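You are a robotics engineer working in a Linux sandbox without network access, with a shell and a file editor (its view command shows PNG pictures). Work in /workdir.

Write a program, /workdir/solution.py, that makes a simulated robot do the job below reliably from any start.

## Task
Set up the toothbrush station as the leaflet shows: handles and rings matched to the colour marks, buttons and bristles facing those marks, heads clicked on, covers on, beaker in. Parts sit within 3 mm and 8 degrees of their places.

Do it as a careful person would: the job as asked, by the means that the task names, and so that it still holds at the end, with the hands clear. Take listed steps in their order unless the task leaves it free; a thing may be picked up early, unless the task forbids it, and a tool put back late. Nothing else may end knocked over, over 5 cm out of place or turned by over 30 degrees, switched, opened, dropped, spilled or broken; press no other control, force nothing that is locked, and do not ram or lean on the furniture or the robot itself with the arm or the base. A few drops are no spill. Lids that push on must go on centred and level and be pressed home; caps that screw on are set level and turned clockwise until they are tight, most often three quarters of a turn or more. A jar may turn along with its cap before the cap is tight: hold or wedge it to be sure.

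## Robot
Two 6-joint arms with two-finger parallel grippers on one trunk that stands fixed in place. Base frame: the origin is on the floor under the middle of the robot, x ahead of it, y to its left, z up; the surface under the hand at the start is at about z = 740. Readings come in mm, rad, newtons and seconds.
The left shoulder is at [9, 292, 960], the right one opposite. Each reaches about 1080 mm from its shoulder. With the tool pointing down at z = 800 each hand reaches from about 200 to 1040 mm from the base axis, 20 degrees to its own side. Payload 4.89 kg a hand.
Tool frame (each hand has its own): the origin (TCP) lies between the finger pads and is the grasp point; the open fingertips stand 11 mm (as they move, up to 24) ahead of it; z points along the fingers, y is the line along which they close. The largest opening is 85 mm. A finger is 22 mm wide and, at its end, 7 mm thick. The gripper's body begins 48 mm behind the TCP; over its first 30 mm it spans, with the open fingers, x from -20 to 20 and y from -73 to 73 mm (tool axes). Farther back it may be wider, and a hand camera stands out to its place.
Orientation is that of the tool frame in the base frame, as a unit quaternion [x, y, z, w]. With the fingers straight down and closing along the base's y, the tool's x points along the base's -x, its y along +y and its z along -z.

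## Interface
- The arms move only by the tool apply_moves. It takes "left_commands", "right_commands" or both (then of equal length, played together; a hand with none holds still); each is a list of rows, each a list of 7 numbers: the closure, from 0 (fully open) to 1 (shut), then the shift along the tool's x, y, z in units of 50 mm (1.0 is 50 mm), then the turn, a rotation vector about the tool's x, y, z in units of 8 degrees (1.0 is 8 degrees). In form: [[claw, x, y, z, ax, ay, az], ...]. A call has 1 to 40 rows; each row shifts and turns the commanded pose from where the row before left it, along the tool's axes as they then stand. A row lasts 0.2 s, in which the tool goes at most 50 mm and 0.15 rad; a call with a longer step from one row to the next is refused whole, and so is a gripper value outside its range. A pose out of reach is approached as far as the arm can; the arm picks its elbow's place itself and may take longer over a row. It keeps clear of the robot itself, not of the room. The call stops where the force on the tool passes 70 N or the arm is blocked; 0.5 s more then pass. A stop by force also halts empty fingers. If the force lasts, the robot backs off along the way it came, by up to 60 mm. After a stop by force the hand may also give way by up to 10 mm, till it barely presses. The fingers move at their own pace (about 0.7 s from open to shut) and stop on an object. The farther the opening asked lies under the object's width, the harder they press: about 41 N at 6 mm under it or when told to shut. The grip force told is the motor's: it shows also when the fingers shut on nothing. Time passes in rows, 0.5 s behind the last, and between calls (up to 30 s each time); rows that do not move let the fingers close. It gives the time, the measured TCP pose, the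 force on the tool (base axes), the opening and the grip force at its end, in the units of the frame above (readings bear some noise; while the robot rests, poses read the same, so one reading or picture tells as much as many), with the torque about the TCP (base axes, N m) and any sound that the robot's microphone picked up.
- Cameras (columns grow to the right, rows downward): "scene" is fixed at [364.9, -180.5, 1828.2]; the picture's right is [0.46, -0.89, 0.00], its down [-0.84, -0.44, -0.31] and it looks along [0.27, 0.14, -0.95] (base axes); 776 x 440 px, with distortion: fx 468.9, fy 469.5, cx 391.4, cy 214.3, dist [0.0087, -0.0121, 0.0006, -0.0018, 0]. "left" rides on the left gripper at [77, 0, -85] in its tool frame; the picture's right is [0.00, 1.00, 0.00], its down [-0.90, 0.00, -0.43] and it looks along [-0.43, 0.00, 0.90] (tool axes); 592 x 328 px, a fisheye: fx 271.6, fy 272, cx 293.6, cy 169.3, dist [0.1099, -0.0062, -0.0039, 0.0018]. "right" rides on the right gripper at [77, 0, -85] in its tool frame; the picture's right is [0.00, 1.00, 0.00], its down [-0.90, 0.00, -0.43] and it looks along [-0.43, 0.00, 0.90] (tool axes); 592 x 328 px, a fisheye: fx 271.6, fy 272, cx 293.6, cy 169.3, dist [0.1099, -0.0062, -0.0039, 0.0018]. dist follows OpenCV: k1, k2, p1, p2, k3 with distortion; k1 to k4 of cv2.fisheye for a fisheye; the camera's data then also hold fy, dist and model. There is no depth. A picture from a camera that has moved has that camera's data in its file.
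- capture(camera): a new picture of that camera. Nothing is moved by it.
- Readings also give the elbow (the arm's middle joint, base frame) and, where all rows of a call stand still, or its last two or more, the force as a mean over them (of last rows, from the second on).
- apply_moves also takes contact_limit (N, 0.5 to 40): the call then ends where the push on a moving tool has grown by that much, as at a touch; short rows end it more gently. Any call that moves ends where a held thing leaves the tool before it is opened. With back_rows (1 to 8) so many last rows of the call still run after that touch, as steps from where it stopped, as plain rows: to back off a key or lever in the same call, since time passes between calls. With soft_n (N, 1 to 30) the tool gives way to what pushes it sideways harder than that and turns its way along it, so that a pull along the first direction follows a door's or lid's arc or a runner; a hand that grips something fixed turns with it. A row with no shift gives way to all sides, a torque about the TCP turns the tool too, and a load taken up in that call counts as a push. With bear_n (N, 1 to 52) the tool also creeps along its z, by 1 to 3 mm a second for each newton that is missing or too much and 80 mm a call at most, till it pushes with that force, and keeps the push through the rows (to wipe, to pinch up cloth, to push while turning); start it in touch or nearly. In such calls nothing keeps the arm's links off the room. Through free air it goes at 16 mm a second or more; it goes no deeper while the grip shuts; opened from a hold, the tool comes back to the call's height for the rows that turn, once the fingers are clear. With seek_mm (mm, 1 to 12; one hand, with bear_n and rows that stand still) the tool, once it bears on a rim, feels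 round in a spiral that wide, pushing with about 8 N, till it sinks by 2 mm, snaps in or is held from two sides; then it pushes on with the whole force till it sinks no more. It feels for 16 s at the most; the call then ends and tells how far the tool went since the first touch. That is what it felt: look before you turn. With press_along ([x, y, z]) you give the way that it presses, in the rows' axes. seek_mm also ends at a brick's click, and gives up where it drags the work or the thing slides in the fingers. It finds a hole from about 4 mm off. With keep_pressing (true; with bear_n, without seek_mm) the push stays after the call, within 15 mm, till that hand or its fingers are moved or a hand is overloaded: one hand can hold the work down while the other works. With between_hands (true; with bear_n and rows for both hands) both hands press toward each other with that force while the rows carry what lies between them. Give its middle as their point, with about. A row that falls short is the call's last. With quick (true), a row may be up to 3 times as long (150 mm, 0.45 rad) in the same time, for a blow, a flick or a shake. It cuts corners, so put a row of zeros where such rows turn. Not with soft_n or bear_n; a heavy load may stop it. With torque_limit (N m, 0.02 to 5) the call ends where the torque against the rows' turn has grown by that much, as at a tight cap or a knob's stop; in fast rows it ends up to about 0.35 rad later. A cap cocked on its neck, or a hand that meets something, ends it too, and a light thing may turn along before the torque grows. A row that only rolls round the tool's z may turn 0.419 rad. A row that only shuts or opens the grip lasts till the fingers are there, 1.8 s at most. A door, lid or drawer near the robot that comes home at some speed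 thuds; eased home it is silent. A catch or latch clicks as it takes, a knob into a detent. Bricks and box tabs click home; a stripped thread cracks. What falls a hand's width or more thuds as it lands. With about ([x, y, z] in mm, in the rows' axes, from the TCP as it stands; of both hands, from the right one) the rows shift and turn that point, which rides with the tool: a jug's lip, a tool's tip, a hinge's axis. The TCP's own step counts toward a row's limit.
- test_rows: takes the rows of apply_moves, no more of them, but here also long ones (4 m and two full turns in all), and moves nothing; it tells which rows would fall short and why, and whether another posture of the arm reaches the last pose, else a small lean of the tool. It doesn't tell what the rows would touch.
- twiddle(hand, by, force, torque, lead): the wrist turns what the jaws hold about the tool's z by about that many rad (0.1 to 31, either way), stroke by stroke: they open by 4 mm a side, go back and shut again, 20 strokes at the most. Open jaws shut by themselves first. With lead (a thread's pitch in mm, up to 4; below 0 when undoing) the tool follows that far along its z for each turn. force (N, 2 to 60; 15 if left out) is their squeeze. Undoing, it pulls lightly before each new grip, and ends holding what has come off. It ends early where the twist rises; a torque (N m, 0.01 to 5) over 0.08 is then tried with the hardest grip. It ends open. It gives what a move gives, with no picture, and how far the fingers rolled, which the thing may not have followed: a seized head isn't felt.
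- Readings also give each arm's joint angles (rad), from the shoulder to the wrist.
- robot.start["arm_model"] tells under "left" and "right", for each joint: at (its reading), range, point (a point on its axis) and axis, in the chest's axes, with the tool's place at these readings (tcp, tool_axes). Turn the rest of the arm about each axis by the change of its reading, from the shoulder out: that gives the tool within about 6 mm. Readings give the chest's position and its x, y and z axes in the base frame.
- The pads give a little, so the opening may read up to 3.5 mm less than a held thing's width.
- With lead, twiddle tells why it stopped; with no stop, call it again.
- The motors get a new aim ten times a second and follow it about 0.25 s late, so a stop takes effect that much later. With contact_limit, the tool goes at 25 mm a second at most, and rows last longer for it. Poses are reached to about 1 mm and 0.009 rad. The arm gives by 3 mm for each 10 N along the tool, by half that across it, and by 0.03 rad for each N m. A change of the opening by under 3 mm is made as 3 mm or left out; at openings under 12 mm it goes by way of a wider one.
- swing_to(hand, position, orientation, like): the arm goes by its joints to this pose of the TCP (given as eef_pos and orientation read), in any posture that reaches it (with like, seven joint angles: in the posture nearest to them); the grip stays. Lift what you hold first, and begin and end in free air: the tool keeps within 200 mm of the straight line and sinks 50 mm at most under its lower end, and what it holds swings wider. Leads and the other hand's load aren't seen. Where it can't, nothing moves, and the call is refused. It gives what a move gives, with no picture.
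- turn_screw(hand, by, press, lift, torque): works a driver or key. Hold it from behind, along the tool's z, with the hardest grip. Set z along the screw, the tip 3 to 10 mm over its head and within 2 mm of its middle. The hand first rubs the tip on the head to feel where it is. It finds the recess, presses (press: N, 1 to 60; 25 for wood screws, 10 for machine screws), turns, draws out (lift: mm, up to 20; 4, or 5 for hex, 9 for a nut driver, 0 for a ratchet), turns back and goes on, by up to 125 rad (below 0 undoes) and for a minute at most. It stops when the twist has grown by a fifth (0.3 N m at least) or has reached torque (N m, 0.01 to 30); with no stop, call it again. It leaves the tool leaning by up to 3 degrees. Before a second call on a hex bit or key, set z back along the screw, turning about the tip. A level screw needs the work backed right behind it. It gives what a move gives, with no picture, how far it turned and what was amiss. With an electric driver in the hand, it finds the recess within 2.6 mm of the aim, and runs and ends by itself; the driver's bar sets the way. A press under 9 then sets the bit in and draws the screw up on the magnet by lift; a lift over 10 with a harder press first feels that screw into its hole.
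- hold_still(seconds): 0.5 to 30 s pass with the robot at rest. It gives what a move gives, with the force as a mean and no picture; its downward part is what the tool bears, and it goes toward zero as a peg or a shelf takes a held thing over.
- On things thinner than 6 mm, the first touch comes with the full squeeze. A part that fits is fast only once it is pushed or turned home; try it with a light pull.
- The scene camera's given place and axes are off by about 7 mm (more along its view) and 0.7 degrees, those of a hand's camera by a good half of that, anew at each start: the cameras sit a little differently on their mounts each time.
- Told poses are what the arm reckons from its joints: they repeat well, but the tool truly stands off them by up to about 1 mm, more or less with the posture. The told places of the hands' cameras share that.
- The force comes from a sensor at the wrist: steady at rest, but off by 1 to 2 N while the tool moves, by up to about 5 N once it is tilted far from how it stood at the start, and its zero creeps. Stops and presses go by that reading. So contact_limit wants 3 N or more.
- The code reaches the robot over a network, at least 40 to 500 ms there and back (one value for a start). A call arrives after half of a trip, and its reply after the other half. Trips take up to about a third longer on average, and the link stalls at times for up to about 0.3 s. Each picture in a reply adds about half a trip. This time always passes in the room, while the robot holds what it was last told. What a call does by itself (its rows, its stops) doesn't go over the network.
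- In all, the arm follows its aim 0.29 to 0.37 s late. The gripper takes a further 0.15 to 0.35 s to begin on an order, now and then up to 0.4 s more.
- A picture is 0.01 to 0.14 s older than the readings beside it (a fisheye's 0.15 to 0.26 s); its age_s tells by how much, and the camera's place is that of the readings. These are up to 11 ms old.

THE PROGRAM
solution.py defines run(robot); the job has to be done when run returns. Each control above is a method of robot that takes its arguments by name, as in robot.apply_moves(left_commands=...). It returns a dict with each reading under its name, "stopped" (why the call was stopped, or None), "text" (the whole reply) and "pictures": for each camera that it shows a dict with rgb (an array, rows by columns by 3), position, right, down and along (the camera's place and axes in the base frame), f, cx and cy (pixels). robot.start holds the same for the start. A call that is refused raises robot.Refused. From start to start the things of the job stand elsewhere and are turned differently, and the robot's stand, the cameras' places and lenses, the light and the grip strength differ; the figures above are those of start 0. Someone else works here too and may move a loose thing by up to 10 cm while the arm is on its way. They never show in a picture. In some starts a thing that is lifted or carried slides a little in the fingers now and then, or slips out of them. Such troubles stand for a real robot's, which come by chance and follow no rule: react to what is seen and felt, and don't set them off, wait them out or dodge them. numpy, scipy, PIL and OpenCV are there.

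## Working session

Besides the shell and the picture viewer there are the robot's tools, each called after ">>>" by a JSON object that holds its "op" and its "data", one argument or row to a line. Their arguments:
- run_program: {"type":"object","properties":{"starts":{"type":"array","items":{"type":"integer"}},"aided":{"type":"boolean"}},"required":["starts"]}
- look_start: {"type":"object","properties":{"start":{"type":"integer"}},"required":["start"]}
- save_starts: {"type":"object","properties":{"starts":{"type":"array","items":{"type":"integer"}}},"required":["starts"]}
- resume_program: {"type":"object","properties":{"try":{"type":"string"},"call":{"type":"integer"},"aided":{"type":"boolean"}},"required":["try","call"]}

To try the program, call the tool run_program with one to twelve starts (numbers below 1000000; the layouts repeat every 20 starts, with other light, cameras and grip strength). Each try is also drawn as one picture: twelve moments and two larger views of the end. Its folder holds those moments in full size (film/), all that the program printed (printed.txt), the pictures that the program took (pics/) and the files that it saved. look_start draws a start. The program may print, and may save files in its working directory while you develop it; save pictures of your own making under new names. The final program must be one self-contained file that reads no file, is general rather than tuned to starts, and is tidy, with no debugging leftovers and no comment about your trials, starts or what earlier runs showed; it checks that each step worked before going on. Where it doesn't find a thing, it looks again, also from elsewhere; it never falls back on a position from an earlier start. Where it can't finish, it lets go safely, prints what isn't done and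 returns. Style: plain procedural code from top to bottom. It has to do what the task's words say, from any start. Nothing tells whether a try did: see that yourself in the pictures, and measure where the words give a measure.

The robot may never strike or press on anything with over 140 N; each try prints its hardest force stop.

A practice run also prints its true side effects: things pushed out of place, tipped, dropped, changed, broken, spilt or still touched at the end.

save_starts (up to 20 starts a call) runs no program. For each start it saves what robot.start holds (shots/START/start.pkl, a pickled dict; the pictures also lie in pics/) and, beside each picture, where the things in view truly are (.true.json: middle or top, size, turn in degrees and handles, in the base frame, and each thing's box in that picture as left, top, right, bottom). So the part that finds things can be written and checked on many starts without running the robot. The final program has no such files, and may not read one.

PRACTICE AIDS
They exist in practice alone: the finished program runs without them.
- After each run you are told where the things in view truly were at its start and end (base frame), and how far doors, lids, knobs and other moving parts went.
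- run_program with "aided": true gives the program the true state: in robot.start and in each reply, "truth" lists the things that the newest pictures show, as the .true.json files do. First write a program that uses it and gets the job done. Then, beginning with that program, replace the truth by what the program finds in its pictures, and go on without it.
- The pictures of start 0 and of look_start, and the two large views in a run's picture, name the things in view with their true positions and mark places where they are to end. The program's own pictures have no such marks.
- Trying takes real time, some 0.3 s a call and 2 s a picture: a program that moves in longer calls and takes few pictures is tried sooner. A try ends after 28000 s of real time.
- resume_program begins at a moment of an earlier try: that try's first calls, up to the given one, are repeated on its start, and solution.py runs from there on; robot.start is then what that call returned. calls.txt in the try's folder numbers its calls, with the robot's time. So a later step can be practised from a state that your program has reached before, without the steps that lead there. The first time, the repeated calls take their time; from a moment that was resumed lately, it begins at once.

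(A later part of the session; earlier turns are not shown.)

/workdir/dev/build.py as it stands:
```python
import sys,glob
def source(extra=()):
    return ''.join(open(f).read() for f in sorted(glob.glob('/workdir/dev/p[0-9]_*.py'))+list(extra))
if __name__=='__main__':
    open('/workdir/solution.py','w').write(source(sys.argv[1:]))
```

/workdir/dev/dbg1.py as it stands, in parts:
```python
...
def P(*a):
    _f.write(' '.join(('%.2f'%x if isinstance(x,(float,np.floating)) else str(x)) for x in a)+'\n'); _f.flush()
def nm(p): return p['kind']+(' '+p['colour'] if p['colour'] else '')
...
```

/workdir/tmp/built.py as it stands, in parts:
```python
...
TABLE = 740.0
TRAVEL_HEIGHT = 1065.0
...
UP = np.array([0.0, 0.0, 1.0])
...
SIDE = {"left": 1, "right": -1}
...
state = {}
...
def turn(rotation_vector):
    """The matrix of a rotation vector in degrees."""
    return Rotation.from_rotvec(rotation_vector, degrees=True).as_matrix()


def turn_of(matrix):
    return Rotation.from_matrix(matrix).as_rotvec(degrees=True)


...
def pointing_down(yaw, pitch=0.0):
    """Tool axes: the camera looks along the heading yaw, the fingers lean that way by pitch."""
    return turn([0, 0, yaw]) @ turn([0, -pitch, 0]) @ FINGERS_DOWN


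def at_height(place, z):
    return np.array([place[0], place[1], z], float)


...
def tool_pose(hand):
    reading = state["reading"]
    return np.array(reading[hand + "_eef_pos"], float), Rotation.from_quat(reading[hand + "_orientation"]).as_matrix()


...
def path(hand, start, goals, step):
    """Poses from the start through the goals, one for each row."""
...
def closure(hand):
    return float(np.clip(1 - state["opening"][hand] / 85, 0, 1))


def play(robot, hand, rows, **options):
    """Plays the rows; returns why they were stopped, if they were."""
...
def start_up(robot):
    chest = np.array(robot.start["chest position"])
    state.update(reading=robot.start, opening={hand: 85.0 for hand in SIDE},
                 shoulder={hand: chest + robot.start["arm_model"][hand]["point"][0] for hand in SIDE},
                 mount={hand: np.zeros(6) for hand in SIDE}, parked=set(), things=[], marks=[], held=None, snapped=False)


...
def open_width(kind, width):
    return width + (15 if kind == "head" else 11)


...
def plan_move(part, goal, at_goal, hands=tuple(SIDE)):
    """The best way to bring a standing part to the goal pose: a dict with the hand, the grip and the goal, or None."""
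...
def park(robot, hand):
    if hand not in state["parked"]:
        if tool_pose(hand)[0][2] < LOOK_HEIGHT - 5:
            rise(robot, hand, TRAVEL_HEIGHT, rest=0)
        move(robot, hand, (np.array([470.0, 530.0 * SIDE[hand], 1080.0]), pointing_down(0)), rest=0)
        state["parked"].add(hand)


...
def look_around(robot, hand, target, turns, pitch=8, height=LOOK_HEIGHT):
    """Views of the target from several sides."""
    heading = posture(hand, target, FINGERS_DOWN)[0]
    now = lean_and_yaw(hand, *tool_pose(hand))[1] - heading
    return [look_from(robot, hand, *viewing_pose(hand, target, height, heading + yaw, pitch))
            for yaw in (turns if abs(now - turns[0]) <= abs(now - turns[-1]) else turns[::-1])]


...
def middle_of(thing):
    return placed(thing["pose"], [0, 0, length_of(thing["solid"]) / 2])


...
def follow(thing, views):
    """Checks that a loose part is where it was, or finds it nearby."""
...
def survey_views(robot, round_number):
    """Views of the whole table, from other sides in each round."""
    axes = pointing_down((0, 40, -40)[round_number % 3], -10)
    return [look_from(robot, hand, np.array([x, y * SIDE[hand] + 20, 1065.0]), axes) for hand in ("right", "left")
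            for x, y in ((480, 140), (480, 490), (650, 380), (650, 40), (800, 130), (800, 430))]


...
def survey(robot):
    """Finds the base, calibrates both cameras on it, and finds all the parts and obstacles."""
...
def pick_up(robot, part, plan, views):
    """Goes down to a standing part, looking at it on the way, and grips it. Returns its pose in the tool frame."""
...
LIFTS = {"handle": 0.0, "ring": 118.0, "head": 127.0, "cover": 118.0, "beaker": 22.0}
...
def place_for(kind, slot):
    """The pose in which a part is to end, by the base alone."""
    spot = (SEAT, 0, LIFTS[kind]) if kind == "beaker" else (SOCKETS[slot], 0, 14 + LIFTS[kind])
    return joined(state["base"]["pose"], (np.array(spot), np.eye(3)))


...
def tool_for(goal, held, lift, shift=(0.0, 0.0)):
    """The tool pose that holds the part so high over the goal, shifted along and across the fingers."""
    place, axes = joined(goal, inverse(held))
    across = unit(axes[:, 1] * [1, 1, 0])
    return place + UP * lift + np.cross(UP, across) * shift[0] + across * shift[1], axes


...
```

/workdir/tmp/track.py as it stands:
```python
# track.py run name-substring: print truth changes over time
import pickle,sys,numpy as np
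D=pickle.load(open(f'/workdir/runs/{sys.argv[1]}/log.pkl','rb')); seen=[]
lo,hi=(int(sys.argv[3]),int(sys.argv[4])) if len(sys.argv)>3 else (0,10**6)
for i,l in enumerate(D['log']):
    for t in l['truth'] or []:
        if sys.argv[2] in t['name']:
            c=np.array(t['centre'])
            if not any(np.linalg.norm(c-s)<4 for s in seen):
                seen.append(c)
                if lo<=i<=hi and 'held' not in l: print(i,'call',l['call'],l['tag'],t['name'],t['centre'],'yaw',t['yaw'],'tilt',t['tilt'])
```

View /workdir/runs/022_start18/film.png

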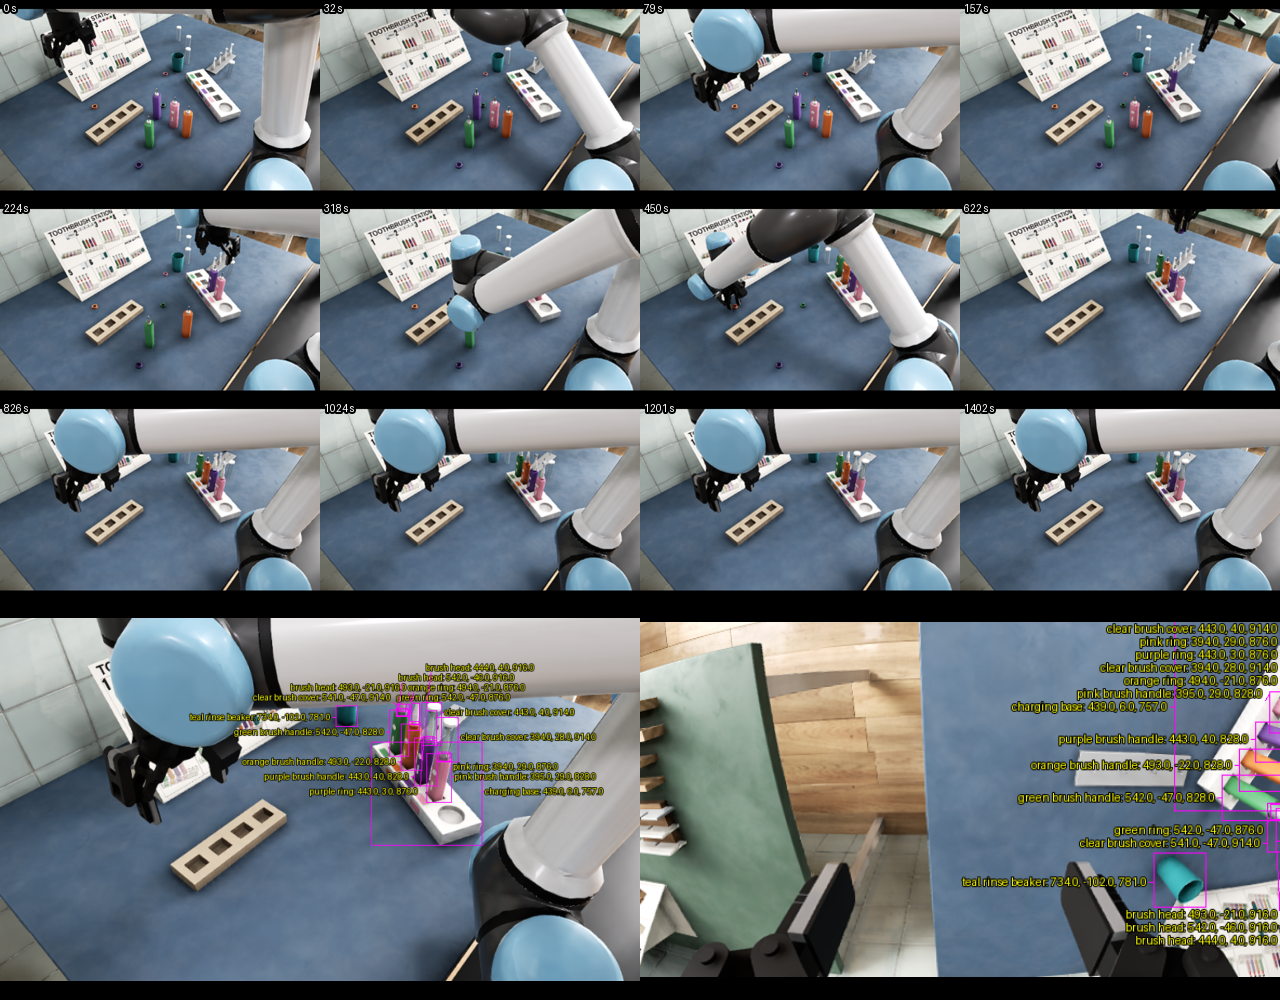

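```bash
cd /workdir
cat > dev/t_drop.py <<'EOF'


def _run(robot):
    rng=np.random.default_rng(int(abs(robot.start['left_eef_pos'][0]*10)))
    start_up(robot); survey(robot)
    parts=[t for t in state['things'] if t['kind'] in LIFTS and t['pose']]
    order=[p for k,n in (('head',4),('cover',4),('ring',4),('beaker',1),('handle',2)) for p in [q for q in parts if q['kind']==k][:n]]
    for part in order:
        kind=part['kind']; slot=4 if kind=='beaker' else int(rng.integers(4)); goal=place_for(kind,slot)
        if not part['pose']: continue
        plan=plan_move(part,goal,[])
        if not plan: continue
        hand=plan['hand']; views=look_around(robot,hand,middle_of(part),(-30,30))
        if not follow(part,views): continue
        held=pick_up(robot,part,plan,views)
        if not held: continue
        here=tool_pose(hand); there=tool_for(goal,held,0)
        poses=path(hand,here,[(here[0]+UP*30,here[1])],8.0)+path(hand,(here[0]+UP*30,here[1]),[(at_height(here[0],TRAVEL_HEIGHT),here[1]),(at_height(there[0],TRAVEL_HEIGHT),there[1])],35.0)
        n=int(rng.integers(6,min(len(poses),20)))
        place,axes=here; rows=[]
        for i,(p,a) in enumerate(poses[:n+3]):
            sw=turn_of(axes.T@a); sw*=min(1,8.4/(np.linalg.norm(sw)+1e-9))
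            rows.append([closure(hand) if i<n-2 else 1-open_width(kind,plan['width'])/85,*(axes.T@(p-place)/50).tolist(),*(sw/8).tolist()]); place,axes=p,axes@turn(sw)
        state['opening'][hand]=open_width(kind,plan['width']); play(robot,hand,rows); state['held']=None
        P('DROP',nm(part),'from',here[0],'at',poses[n][0])
        look_around(robot,hand,at_height(poses[n][0],TABLE),(0,))
    CTX['tag']='after'
    for n in (0,1): survey_views(robot,n)
    for hand in SIDE: park(robot,hand)
EOF
python3 dev/build.py dev/dbg1.py dev/t_drop.py
```

```text
(no output)
```

>>> {"op": "run_program", "data": {
  "starts": [40,41,42,43,44],
  "aided": true
}}

```text
start 40: the program ran to its end; ended at 630 s after 355 calls; force stops 0; side effects: tb cover3 on the floor; picture: runs/023_start40/film.png
truly, at the start (base frame, mm): charging base middle [552.0, -123.0, 757.0], turned -37.0 degrees; green brush handle middle [609.0, 42.0, 814.0], turned 41.0 degrees; green ring middle [526.0, 142.0, 744.0], turned -73.0 degrees; clear brush cover middle [760.0, -373.0, 782.0], turned -142.0 degrees; orange brush handle middle [695.0, 406.0, 814.0], turned -121.0 degrees; orange ring middle [606.0, 449.0, 744.0], turned 129.0 degrees; clear brush cover middle [730.0, -421.0, 782.0], turned -94.0 degrees; purple brush handle middle [538.0, 92.0, 814.0], turned -80.0 degrees; purple ring middle [666.0, 52.0, 744.0], turned -85.0 degrees; clear brush cover middle [750.0, -154.0, 782.0], turned -66.0 degrees; pink brush handle middle [842.0, -68.0, 814.0], turned -14.0 degrees; pink ring middle [767.0, 167.0, 744.0], turned 62.0 degrees; clear brush cover middle [823.0, -431.0, 782.0], turned 92.0 degrees; teal rinse beaker middle [751.0, -258.0, 781.0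], turned 98.0 degrees; brush head middle [642.0, -307.0, 783.0], turned -69.0 degrees; brush head middle [638.0, -361.0, 783.0], turned -134.0 degrees
truly, at the end (base frame, mm): charging base middle [552.0, -123.0, 757.0], turned -37.0 degrees; green brush handle middle [587.0, 27.0, 753.0], turned -38.0 degrees; green ring middle [492.0, 128.0, 744.0], turned -48.0 degrees; clear brush cover middle [692.0, -241.0, 753.0], turned 153.0 degrees; orange brush handle middle [507.0, 179.0, 756.0], turned -172.0 degrees; orange ring middle [574.0, 335.0, 744.0], turned -160.0 degrees; clear brush cover middle [775.0, -315.0, 753.0], turned -92.0 degrees; purple brush handle middle [538.0, 92.0, 814.0], turned -80.0 degrees; purple ring middle [691.0, 98.0, 744.0], turned -11.0 degrees; clear brush cover middle [751.0, -154.0, 782.0], turned -74.0 degrees; pink brush handle middle [842.0, -68.0, 814.0], turned -14.0 degrees; pink ring middle [728.0, 149.0, 750.0], turned -176.0 degrees; teal rinse beaker middle [674.0, -337.0, 774.0], turned 28.0 degrees; brush head middle [606.0, -253.0, 747.0], turned -94.0 degrees; brush head middle [638.0, -361.0, 783.0], turned -139.0 degrees; brush head middle [658.0, -381.0, 753.0], turned 89.0 degrees

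start 41: the program ran to its end; ended at 692 s after 328 calls; force stops 0; side effects: none; picture: runs/023_start41/film.png
truly, at the start (base frame, mm): charging base middle [643.0, 166.0, 757.0], turned 170.0 degrees; green brush handle middle [482.0, 421.0, 814.0], turned 91.0 degrees; green ring middle [903.0, 426.0, 744.0], turned -108.0 degrees; clear brush cover middle [605.0, -178.0, 782.0], turned 135.0 degrees; orange brush handle middle [539.0, 474.0, 814.0], turned -102.0 degrees; orange ring middle [638.0, 487.0, 744.0], turned -158.0 degrees; clear brush cover middle [844.0, 43.0, 782.0], turned 107.0 degrees; purple brush handle middle [647.0, 324.0, 814.0], turned -124.0 degrees; purple ring middle [683.0, 586.0, 744.0], turned -87.0 degrees; clear brush cover middle [599.0, -317.0, 782.0], turned -18.0 degrees; pink brush handle middle [619.0, 389.0, 814.0], turned -174.0 degrees; pink ring middle [677.0, -7.0, 744.0], turned 114.0 degrees; clear brush cover middle [752.0, -386.0, 782.0], turned -111.0 degrees; teal rinse beaker middle [533.0, -134.0, 781.0], turned -113.0 degrees; brush head middle [741.0, -134.0, 783.0], turned -62.0 degrees; brush head middle [744.0, -188.0, 783.0], turned -127.0 degrees
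truly, at the end (base frame, mm):

start 42: the program ran to its end; ended at 345 s after 152 calls; force stops 0; side effects: none; picture: runs/023_start42/film.png
truly, at the start (base frame, mm): charging base middle [638.0, 85.0, 757.0], turned -93.0 degrees; green brush handle middle [812.0, 173.0, 814.0], turned 68.0 degrees; green ring middle [437.0, 445.0, 744.0], turned 146.0 degrees; clear brush cover middle [673.0, -106.0, 782.0], turned -107.0 degrees; orange brush handle middle [813.0, 294.0, 814.0], turned 72.0 degrees; orange ring middle [730.0, 22.0, 744.0], turned 17.0 degrees; clear brush cover middle [730.0, -159.0, 782.0], turned 106.0 degrees; purple brush handle middle [539.0, 176.0, 814.0], turned -145.0 degrees; purple ring middle [500.0, 118.0, 744.0], turned 10.0 degrees; clear brush cover middle [791.0, -250.0, 782.0], turned -163.0 degrees; pink brush handle middle [744.0, 115.0, 814.0], turned 138.0 degrees; pink ring middle [747.0, 228.0, 744.0], turned -117.0 degrees; clear brush cover middle [527.0, -281.0, 782.0], turned 37.0 degrees; teal rinse beaker middle [495.0, -14.0, 781.0], turned 4.0 degrees; brush head middle [627.0, -197.0, 783.0], turned -58.0 degrees; brush head middle [634.0, -250.0, 783.0], turned -123.0 degrees
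truly, at the end (base frame, mm): charging base middle [638.0, 85.0, 757.0], turned -93.0 degrees; green brush handle middle [812.0, 173.0, 814.0], turned 68.0 degrees; green ring middle [437.0, 445.0, 744.0], turned 146.0 degrees; clear brush cover middle [673.0, -106.0, 782.0], turned -107.0 degrees; orange brush handle middle [813.0, 294.0, 814.0], turned 72.0 degrees; orange ring middle [730.0, 22.0, 744.0], turned 17.0 degrees; clear brush cover middle [730.0, -159.0, 782.0], turned 106.0 degrees; purple brush handle middle [539.0, 176.0, 814.0], turned -145.0 degrees; purple ring middle [500.0, 118.0, 744.0], turned 10.0 degrees; clear brush cover middle [791.0, -250.0, 782.0], turned -163.0 degrees; pink brush handle middle [744.0, 115.0, 814.0], turned 138.0 degrees; pink ring middle [747.0, 228.0, 744.0], turned -117.0 degrees; clear brush cover middle [527.0, -281.0, 782.0], turned 37.0 degrees; teal rinse beaker middle [495.0, -14.0, 781.0], turned 4.0 degrees; brush head middle [627.0, -197.0, 783.0], turned -58.0 degrees; brush head middle [634.0, -250.0, 783.0], turned -123.0 degrees

start 43: the program ran to its end; ended at 745 s after 354 calls; force stops 0; side effects: none; picture: runs/023_start43/film.png
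truly, at the start (base frame, mm): charging base middle [560.0, 65.0, 757.0], turned -74.0 degrees; green brush handle middle [641.0, 312.0, 814.0], turned -118.0 degrees; green ring middle [739.0, 17.0, 744.0], turned 32.0 degrees; clear brush cover middle [513.0, -234.0, 782.0], turned -99.0 degrees; orange brush handle middle [830.0, 226.0, 814.0], turned 113.0 degrees; orange ring middle [949.0, 319.0, 744.0], turned 108.0 degrees; clear brush cover middle [762.0, -179.0, 782.0], turned -59.0 degrees; purple brush handle middle [541.0, 261.0, 814.0], turned 4.0 degrees; purple ring middle [704.0, 205.0, 744.0], turned -9.0 degrees; clear brush cover middle [800.0, -348.0, 782.0], turned 79.0 degrees; pink brush handle middle [804.0, 522.0, 814.0], turned 105.0 degrees; pink ring middle [815.0, 405.0, 744.0], turned 0.0 degrees; clear brush cover middle [812.0, -197.0, 782.0], turned -7.0 degrees; teal rinse beaker middle [773.0, -73.0, 781.0], turned -60.0 degrees; brush head middle [664.0, -139.0, 783.0], turned -62.0 degrees; brush head middle [666.0, -193.0, 783.0], turned -127.0 degrees
truly, at the end (base frame, mm): charging base middle [560.0, 65.0, 757.0], turned -74.0 degrees; green brush handle middle [562.0, 345.0, 753.0], turned -113.0 degrees; green ring middle [667.0, 21.0, 744.0], turned 4.0 degrees; clear brush cover middle [336.0, -68.0, 753.0], turned -174.0 degrees; orange brush handle middle [854.0, 136.0, 753.0], turned -169.0 degrees; orange ring middle [988.0, 376.0, 744.0], turned -126.0 degrees; clear brush cover middle [611.0, 6.0, 816.0], turned -111.0 degrees; purple brush handle middle [541.0, 261.0, 814.0], turned 4.0 degrees; purple ring middle [693.0, 194.0, 744.0], turned -29.0 degrees; clear brush cover middle [860.0, -369.0,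 753.0], turned 71.0 degrees; pink brush handle middle [804.0, 522.0, 814.0], turned 105.0 degrees; pink ring middle [795.0, 309.0, 744.0], turned -5.0 degrees; clear brush cover middle [868.0, -315.0, 753.0], turned 88.0 degrees; teal rinse beaker middle [847.0, -195.0, 767.0], turned 86.0 degrees; brush head middle [572.0, -131.0, 747.0], turned 104.0 degrees; brush head middle [552.0, -198.0, 747.0], turned -111.0 degrees

start 44: the program ran to its end; ended at 629 s after 354 calls; force stops 0; side effects: none; picture: runs/023_start44/film.png
truly, at the start (base frame, mm): charging base middle [543.0, 5.0, 757.0], turned -87.0 degrees; green brush handle middle [522.0, 493.0, 814.0], turned -136.0 degrees; green ring middle [601.0, 508.0, 744.0], turned 17.0 degrees; clear brush cover middle [770.0, -293.0, 782.0], turned 1.0 degrees; orange brush handle middle [686.0, 127.0, 814.0], turned -137.0 degrees; orange ring middle [464.0, 458.0, 744.0], turned -90.0 degrees; clear brush cover middle [695.0, -50.0, 782.0], turned -127.0 degrees; purple brush handle middle [700.0, 43.0, 814.0], turned -139.0 degrees; purple ring middle [705.0, 195.0, 744.0], turned -7.0 degrees; clear brush cover middle [750.0, -154.0, 782.0], turned -77.0 degrees; pink brush handle middle [527.0, 347.0, 814.0], turned 118.0 degrees; pink ring middle [631.0, 65.0, 744.0], turned 152.0 degrees; clear brush cover middle [410.0, -447.0, 782.0], turned -8.0 degrees; teal rinse beaker middle [767.0, -50.0, 781.0], turned 77.0 degrees; brush head middle [610.0, -247.0, 783.0], turned -84.0 degrees; brush head middle [593.0, -299.0, 783.0], turned -149.0 degrees
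truly, at the end (base frame, mm): charging base middle [543.0, 5.0, 757.0], turned -87.0 degrees; green brush handle middle [385.0, 273.0, 753.0], turned -67.0 degrees; green ring middle [578.0, 318.0, 744.0], turned -13.0 degrees; clear brush cover middle [729.0, -129.0, 753.0], turned -24.0 degrees; orange brush handle middle [599.0, 180.0, 753.0], turned -119.0 degrees; orange ring middle [468.0, 508.0, 750.0], turned 53.0 degrees; clear brush cover middle [631.0, 18.0, 753.0], turned -116.0 degrees; purple brush handle middle [702.0, 45.0, 814.0], turned -141.0 degrees; purple ring middle [703.0, 187.0, 750.0], turned -47.0 degrees; clear brush cover middle [698.0, -108.0, 753.0], turned -28.0 degrees; pink brush handle middle [527.0, 347.0, 814.0], turned 118.0 degrees; pink ring middle [663.0, 65.0, 744.0], turned -7.0 degrees; clear brush cover middle [485.0, -472.0, 753.0], turned -107.0 degrees; teal rinse beaker middle [629.0, -92.0, 782.0], turned 22.0 degrees; brush head middle [542.0, -233.0, 747.0], turned 125.0 degrees; brush head middle [555.0, -291.0, 752.0], turned 102.0 degrees
```

```bash
cd /workdir && ls -la . dev tmp runs | head -150 && wc -l dev/p*.py
```

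```text
.:
total 104
drwxr-xr-x  8 agent agent  4096 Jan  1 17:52 .
drwxr-xr-x 22 root  root   4096 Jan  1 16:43 ..
drwxr-xr-x  2 agent agent  4096 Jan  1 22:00 dev
drwxr-xr-x  2 agent agent  4096 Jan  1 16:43 pics
drwxr-xr-x 64 agent agent  4096 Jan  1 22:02 runs
drwxr-xr-x 22 agent agent  4096 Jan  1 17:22 shots
-rw-r--r--  1 agent agent 68971 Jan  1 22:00 solution.py
drwxr-xr-x  3 agent agent  4096 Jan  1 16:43 start0
drwxr-xr-x  2 agent agent  4096 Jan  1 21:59 tmp

dev:
total 144
drwxr-xr-x 2 agent agent  4096 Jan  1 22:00 .
drwxr-xr-x 8 agent agent  4096 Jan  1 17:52 ..
-rw-r--r-- 1 agent agent   230 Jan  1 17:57 build.py
-rw-r--r-- 1 agent agent  3453 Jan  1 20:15 cal20.pkl
-rw-r--r-- 1 agent agent  3453 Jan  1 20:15 cal20b.pkl
-rw-r--r-- 1 agent agent   293 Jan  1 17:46 cal_start0.pkl
-rw-r--r-- 1 agent agent  1003 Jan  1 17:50 dbg0.py
-rw-r--r-- 1 agent agent  5739 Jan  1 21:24 dbg1.py
-rw-r--r-- 1 agent agent  2806 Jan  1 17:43 geo.py
-rw-r--r-- 1 agent agent  1598 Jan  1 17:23 lib0.py
-rw-r--r-- 1 agent agent  3433 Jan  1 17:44 lib1.py
-rw-r--r-- 1 agent agent   838 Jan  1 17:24 mont.py
-rw-r--r-- 1 agent agent  4235 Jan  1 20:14 off.py
-rw-r--r-- 1 agent agent  6421 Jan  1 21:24 p1_motion.py
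-rw-r--r-- 1 agent agent  3903 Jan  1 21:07 p2_camera.py
-rw-r--r-- 1 agent agent  9809 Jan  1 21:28 p3_shapes.py
-rw-r--r-- 1 agent agent  8974 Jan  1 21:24 p4_find.py
-rw-r--r-- 1 agent agent  6753 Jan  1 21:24 p5_plan.py
-rw-r--r-- 1 agent agent 11025 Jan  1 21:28 p6_look.py
-rw-r--r-- 1 agent agent 14620 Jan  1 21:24 p7_work.py
-rw-r--r-- 1 agent agent  1727 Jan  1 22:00 t_drop.py
-rw-r--r-- 1 agent agent  1554 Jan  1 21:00 t_head.py
-rw-r--r-- 1 agent agent  1608 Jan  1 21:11 t_key.py

runs:
total 256
drwxr-xr-x 64 agent agent 4096 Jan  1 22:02 .
drwxr-xr-x  8 agent agent 4096 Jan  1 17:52 ..
drwxr-xr-x  3 agent agent 4096 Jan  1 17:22 002_start1
drwxr-xr-x  4 agent agent 4096 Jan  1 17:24 003_start0
drwxr-xr-x  4 agent agent 4096 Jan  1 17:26 004_start0
drwxr-xr-x  4 agent agent 4096 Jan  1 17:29 005_start0
drwxr-xr-x  4 agent agent 4096 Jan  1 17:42 006_start0
drwxr-xr-x  4 agent agent 4096 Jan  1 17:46 007_start0
drwxr-xr-x  4 agent agent 4096 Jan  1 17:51 008_start1
drwxr-xr-x  4 agent agent 4096 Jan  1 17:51 008_start7
drwxr-xr-x  4 agent agent 4096 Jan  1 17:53 009_start0
drwxr-xr-x  4 agent agent 4096 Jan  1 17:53 009_start10
drwxr-xr-x  4 agent agent 4096 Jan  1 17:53 009_start2
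drwxr-xr-x  4 agent agent 4096 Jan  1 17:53 009_start3
drwxr-xr-x  4 agent agent 4096 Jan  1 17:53 009_start4
drwxr-xr-x  4 agent agent 4096 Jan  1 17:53 009_start5
drwxr-xr-x  4 agent agent 4096 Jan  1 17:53 009_start6
drwxr-xr-x  4 agent agent 4096 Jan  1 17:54 009_start8
drwxr-xr-x  4 agent agent 4096 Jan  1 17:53 009_start9
drwxr-xr-x  4 agent agent 4096 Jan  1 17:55 010_start11
drwxr-xr-x  4 agent agent 4096 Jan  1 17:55 010_start12
drwxr-xr-x  4 agent agent 4096 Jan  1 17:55 010_start13
drwxr-xr-x  4 agent agent 4096 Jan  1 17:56 010_start14
drwxr-xr-x  4 agent agent 4096 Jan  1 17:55 010_start15
drwxr-xr-x  4 agent agent 4096 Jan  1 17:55 010_start16
drwxr-xr-x  4 agent agent 4096 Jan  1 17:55 010_start17
drwxr-xr-x  4 agent agent 4096 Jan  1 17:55 010_start18
drwxr-xr-x  4 agent agent 4096 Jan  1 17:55 010_start19
drwxr-xr-x  3 agent agent 4096 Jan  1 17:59 011_start0
drwxr-xr-x  4 agent agent 4096 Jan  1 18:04 012_start0
drwxr-xr-x  4 agent agent 4096 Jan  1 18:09 013_start0
drwxr-xr-x  4 agent agent 4096 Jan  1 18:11 014_start0
drwxr-xr-x  4 agent agent 4096 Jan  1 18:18 015_start0
drwxr-xr-x  4 agent agent 4096 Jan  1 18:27 016_start0
drwxr-xr-x  4 agent agent 4096 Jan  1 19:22 017_start0
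drwxr-xr-x  4 agent agent 4096 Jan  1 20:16 018_start0
drwxr-xr-x  4 agent agent 4096 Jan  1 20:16 018_start1
drwxr-xr-x  4 agent agent 4096 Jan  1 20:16 018_start2
drwxr-xr-x  4 agent agent 4096 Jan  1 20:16 018_start3
drwxr-xr-x  4 agent agent 4096 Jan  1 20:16 018_start4
drwxr-xr-x  4 agent agent 4096 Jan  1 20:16 018_start5
drwxr-xr-x  4 agent agent 4096 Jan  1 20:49 019_start10
drwxr-xr-x  4 agent agent 4096 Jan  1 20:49 019_start11
drwxr-xr-x  4 agent agent 4096 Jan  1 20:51 019_start12
drwxr-xr-x  4 agent agent 4096 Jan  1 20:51 019_start13
drwxr-xr-x  4 agent agent 4096 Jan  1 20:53 019_start6
drwxr-xr-x  4 agent agent 4096 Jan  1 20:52 019_start7
drwxr-xr-x  4 agent agent 4096 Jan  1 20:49 019_start8
drwxr-xr-x  4 agent agent 4096 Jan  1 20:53 019_start9
drwxr-xr-x  4 agent agent 4096 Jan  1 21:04 020_start0
drwxr-xr-x  4 agent agent 4096 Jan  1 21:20 021_start10
drwxr-xr-x  4 agent agent 4096 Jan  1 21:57 022_start14
drwxr-xr-x  4 agent agent 4096 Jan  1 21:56 022_start15
drwxr-xr-x  4 agent agent 4096 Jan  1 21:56 022_start16
drwxr-xr-x  4 agent agent 4096 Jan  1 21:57 022_start17
drwxr-xr-x  4 agent agent 4096 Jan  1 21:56 022_start18
drwxr-xr-x  4 agent agent 4096 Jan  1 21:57 022_start19
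drwxr-xr-x  4 agent agent 4096 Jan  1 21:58 022_start26
drwxr-xr-x  4 agent agent 4096 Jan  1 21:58 022_start33
drwxr-xr-x  4 agent agent 4096 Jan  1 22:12 023_start40
drwxr-xr-x  4 agent agent 4096 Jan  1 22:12 023_start41
drwxr-xr-x  4 agent agent 4096 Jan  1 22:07 023_start42
drwxr-xr-x  4 agent agent 4096 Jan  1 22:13 023_start43
drwxr-xr-x  4 agent agent 4096 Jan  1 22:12 023_start44

tmp:
total 457156
drwxr-xr-x 2 agent agent      4096 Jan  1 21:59 .
drwxr-xr-x 8 agent agent      4096 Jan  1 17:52 ..
-rw-r--r-- 1 agent agent      1095 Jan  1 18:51 a.py
-rw-r--r-- 1 agent agent       138 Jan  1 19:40 a1.py
-rw-r--r-- 1 agent agent       675 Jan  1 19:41 a2.py
-rw-r--r-- 1 agent agent       435 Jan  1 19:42 a3.py
-rw-r--r-- 1 agent agent       977 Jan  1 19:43 a4.py
-rw-r--r-- 1 agent agent      1156 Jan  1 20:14 a5.py
-rw-r--r-- 1 agent agent       802 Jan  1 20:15 a6.py
-rw-r--r-- 1 agent agent       603 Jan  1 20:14 a7.py
-rw-r--r-- 1 agent agent       898 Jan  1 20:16 a8.py
-rw-r--r-- 1 agent agent       844 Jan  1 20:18 b1.py
-rw-r--r-- 1 agent agent       997 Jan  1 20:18 b2.py
-rw-r--r-- 1 agent agent      1465 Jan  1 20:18 b3.py
-rw-r--r-- 1 agent agent      1245 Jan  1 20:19 b4.py
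-rw-r--r-- 1 agent agent      1509 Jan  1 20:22 b5.py
-rw-r--r-- 1 agent agent     61505 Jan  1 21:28 built.py
-rw-r--r-- 1 agent agent       617 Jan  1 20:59 c3.py
-rw-r--r-- 1 agent agent      1596 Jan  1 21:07 c4.py
-rw-r--r-- 1 agent agent      1374 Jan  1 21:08 c5.py
-rw-r--r-- 1 agent agent       628 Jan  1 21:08 c6.py
-rw-r--r-- 1 agent agent       810 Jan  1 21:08 c7.py
-rw-r--r-- 1 agent agent       377 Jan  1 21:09 c8.py
-rw-r--r-- 1 agent agent      1352 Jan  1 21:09 c9.py
-rw-r--r-- 1 agent agent      2507 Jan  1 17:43 cal.py
-rw-r--r-- 1 agent agent       293 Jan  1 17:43 cal0.pkl
-rw-r--r-- 1 agent agent       619 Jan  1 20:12 crop.py
-rw-r--r-- 1 agent agent       833 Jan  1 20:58 crop2.py
-rw-r--r-- 1 agent agent       482 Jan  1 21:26 d1.py
-rw-r--r-- 1 agent agent      1475 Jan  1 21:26 d2.py
-rw-r--r-- 1 agent agent       388 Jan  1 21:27 d3.py
-rw-r--r-- 1 agent agent       627 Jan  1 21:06 ds.py
-rw-r--r-- 1 agent agent 279675340 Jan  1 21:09 heads.pkl
-rw-r--r-- 1 agent agent   1853092 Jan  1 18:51 ims0.pkl
-rw-r--r-- 1 agent agent   1853092 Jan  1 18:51 ims1.pkl
-rw-r--r-- 1 agent agent      1003 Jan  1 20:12 inhand.py
-rw-r--r-- 1 agent agent   1139222 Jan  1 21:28 m.png
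-rw-r--r-- 1 agent agent   1741788 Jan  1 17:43 m2.png
-rw-r--r-- 1 agent agent       573 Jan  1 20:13 moved.py
-rw-r--r-- 1 agent agent      8559 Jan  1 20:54 o.txt
-rw-r--r-- 1 agent agent       824 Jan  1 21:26 o0
-rw-r--r-- 1 agent agent      1974 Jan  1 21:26 o1
  169 dev/p1_motion.py
   78 dev/p2_camera.py
  214 dev/p3_shapes.py
  177 dev/p4_find.py
  125 dev/p5_plan.py
  229 dev/p6_look.py
  314 dev/p7_work.py
 1306 total
```

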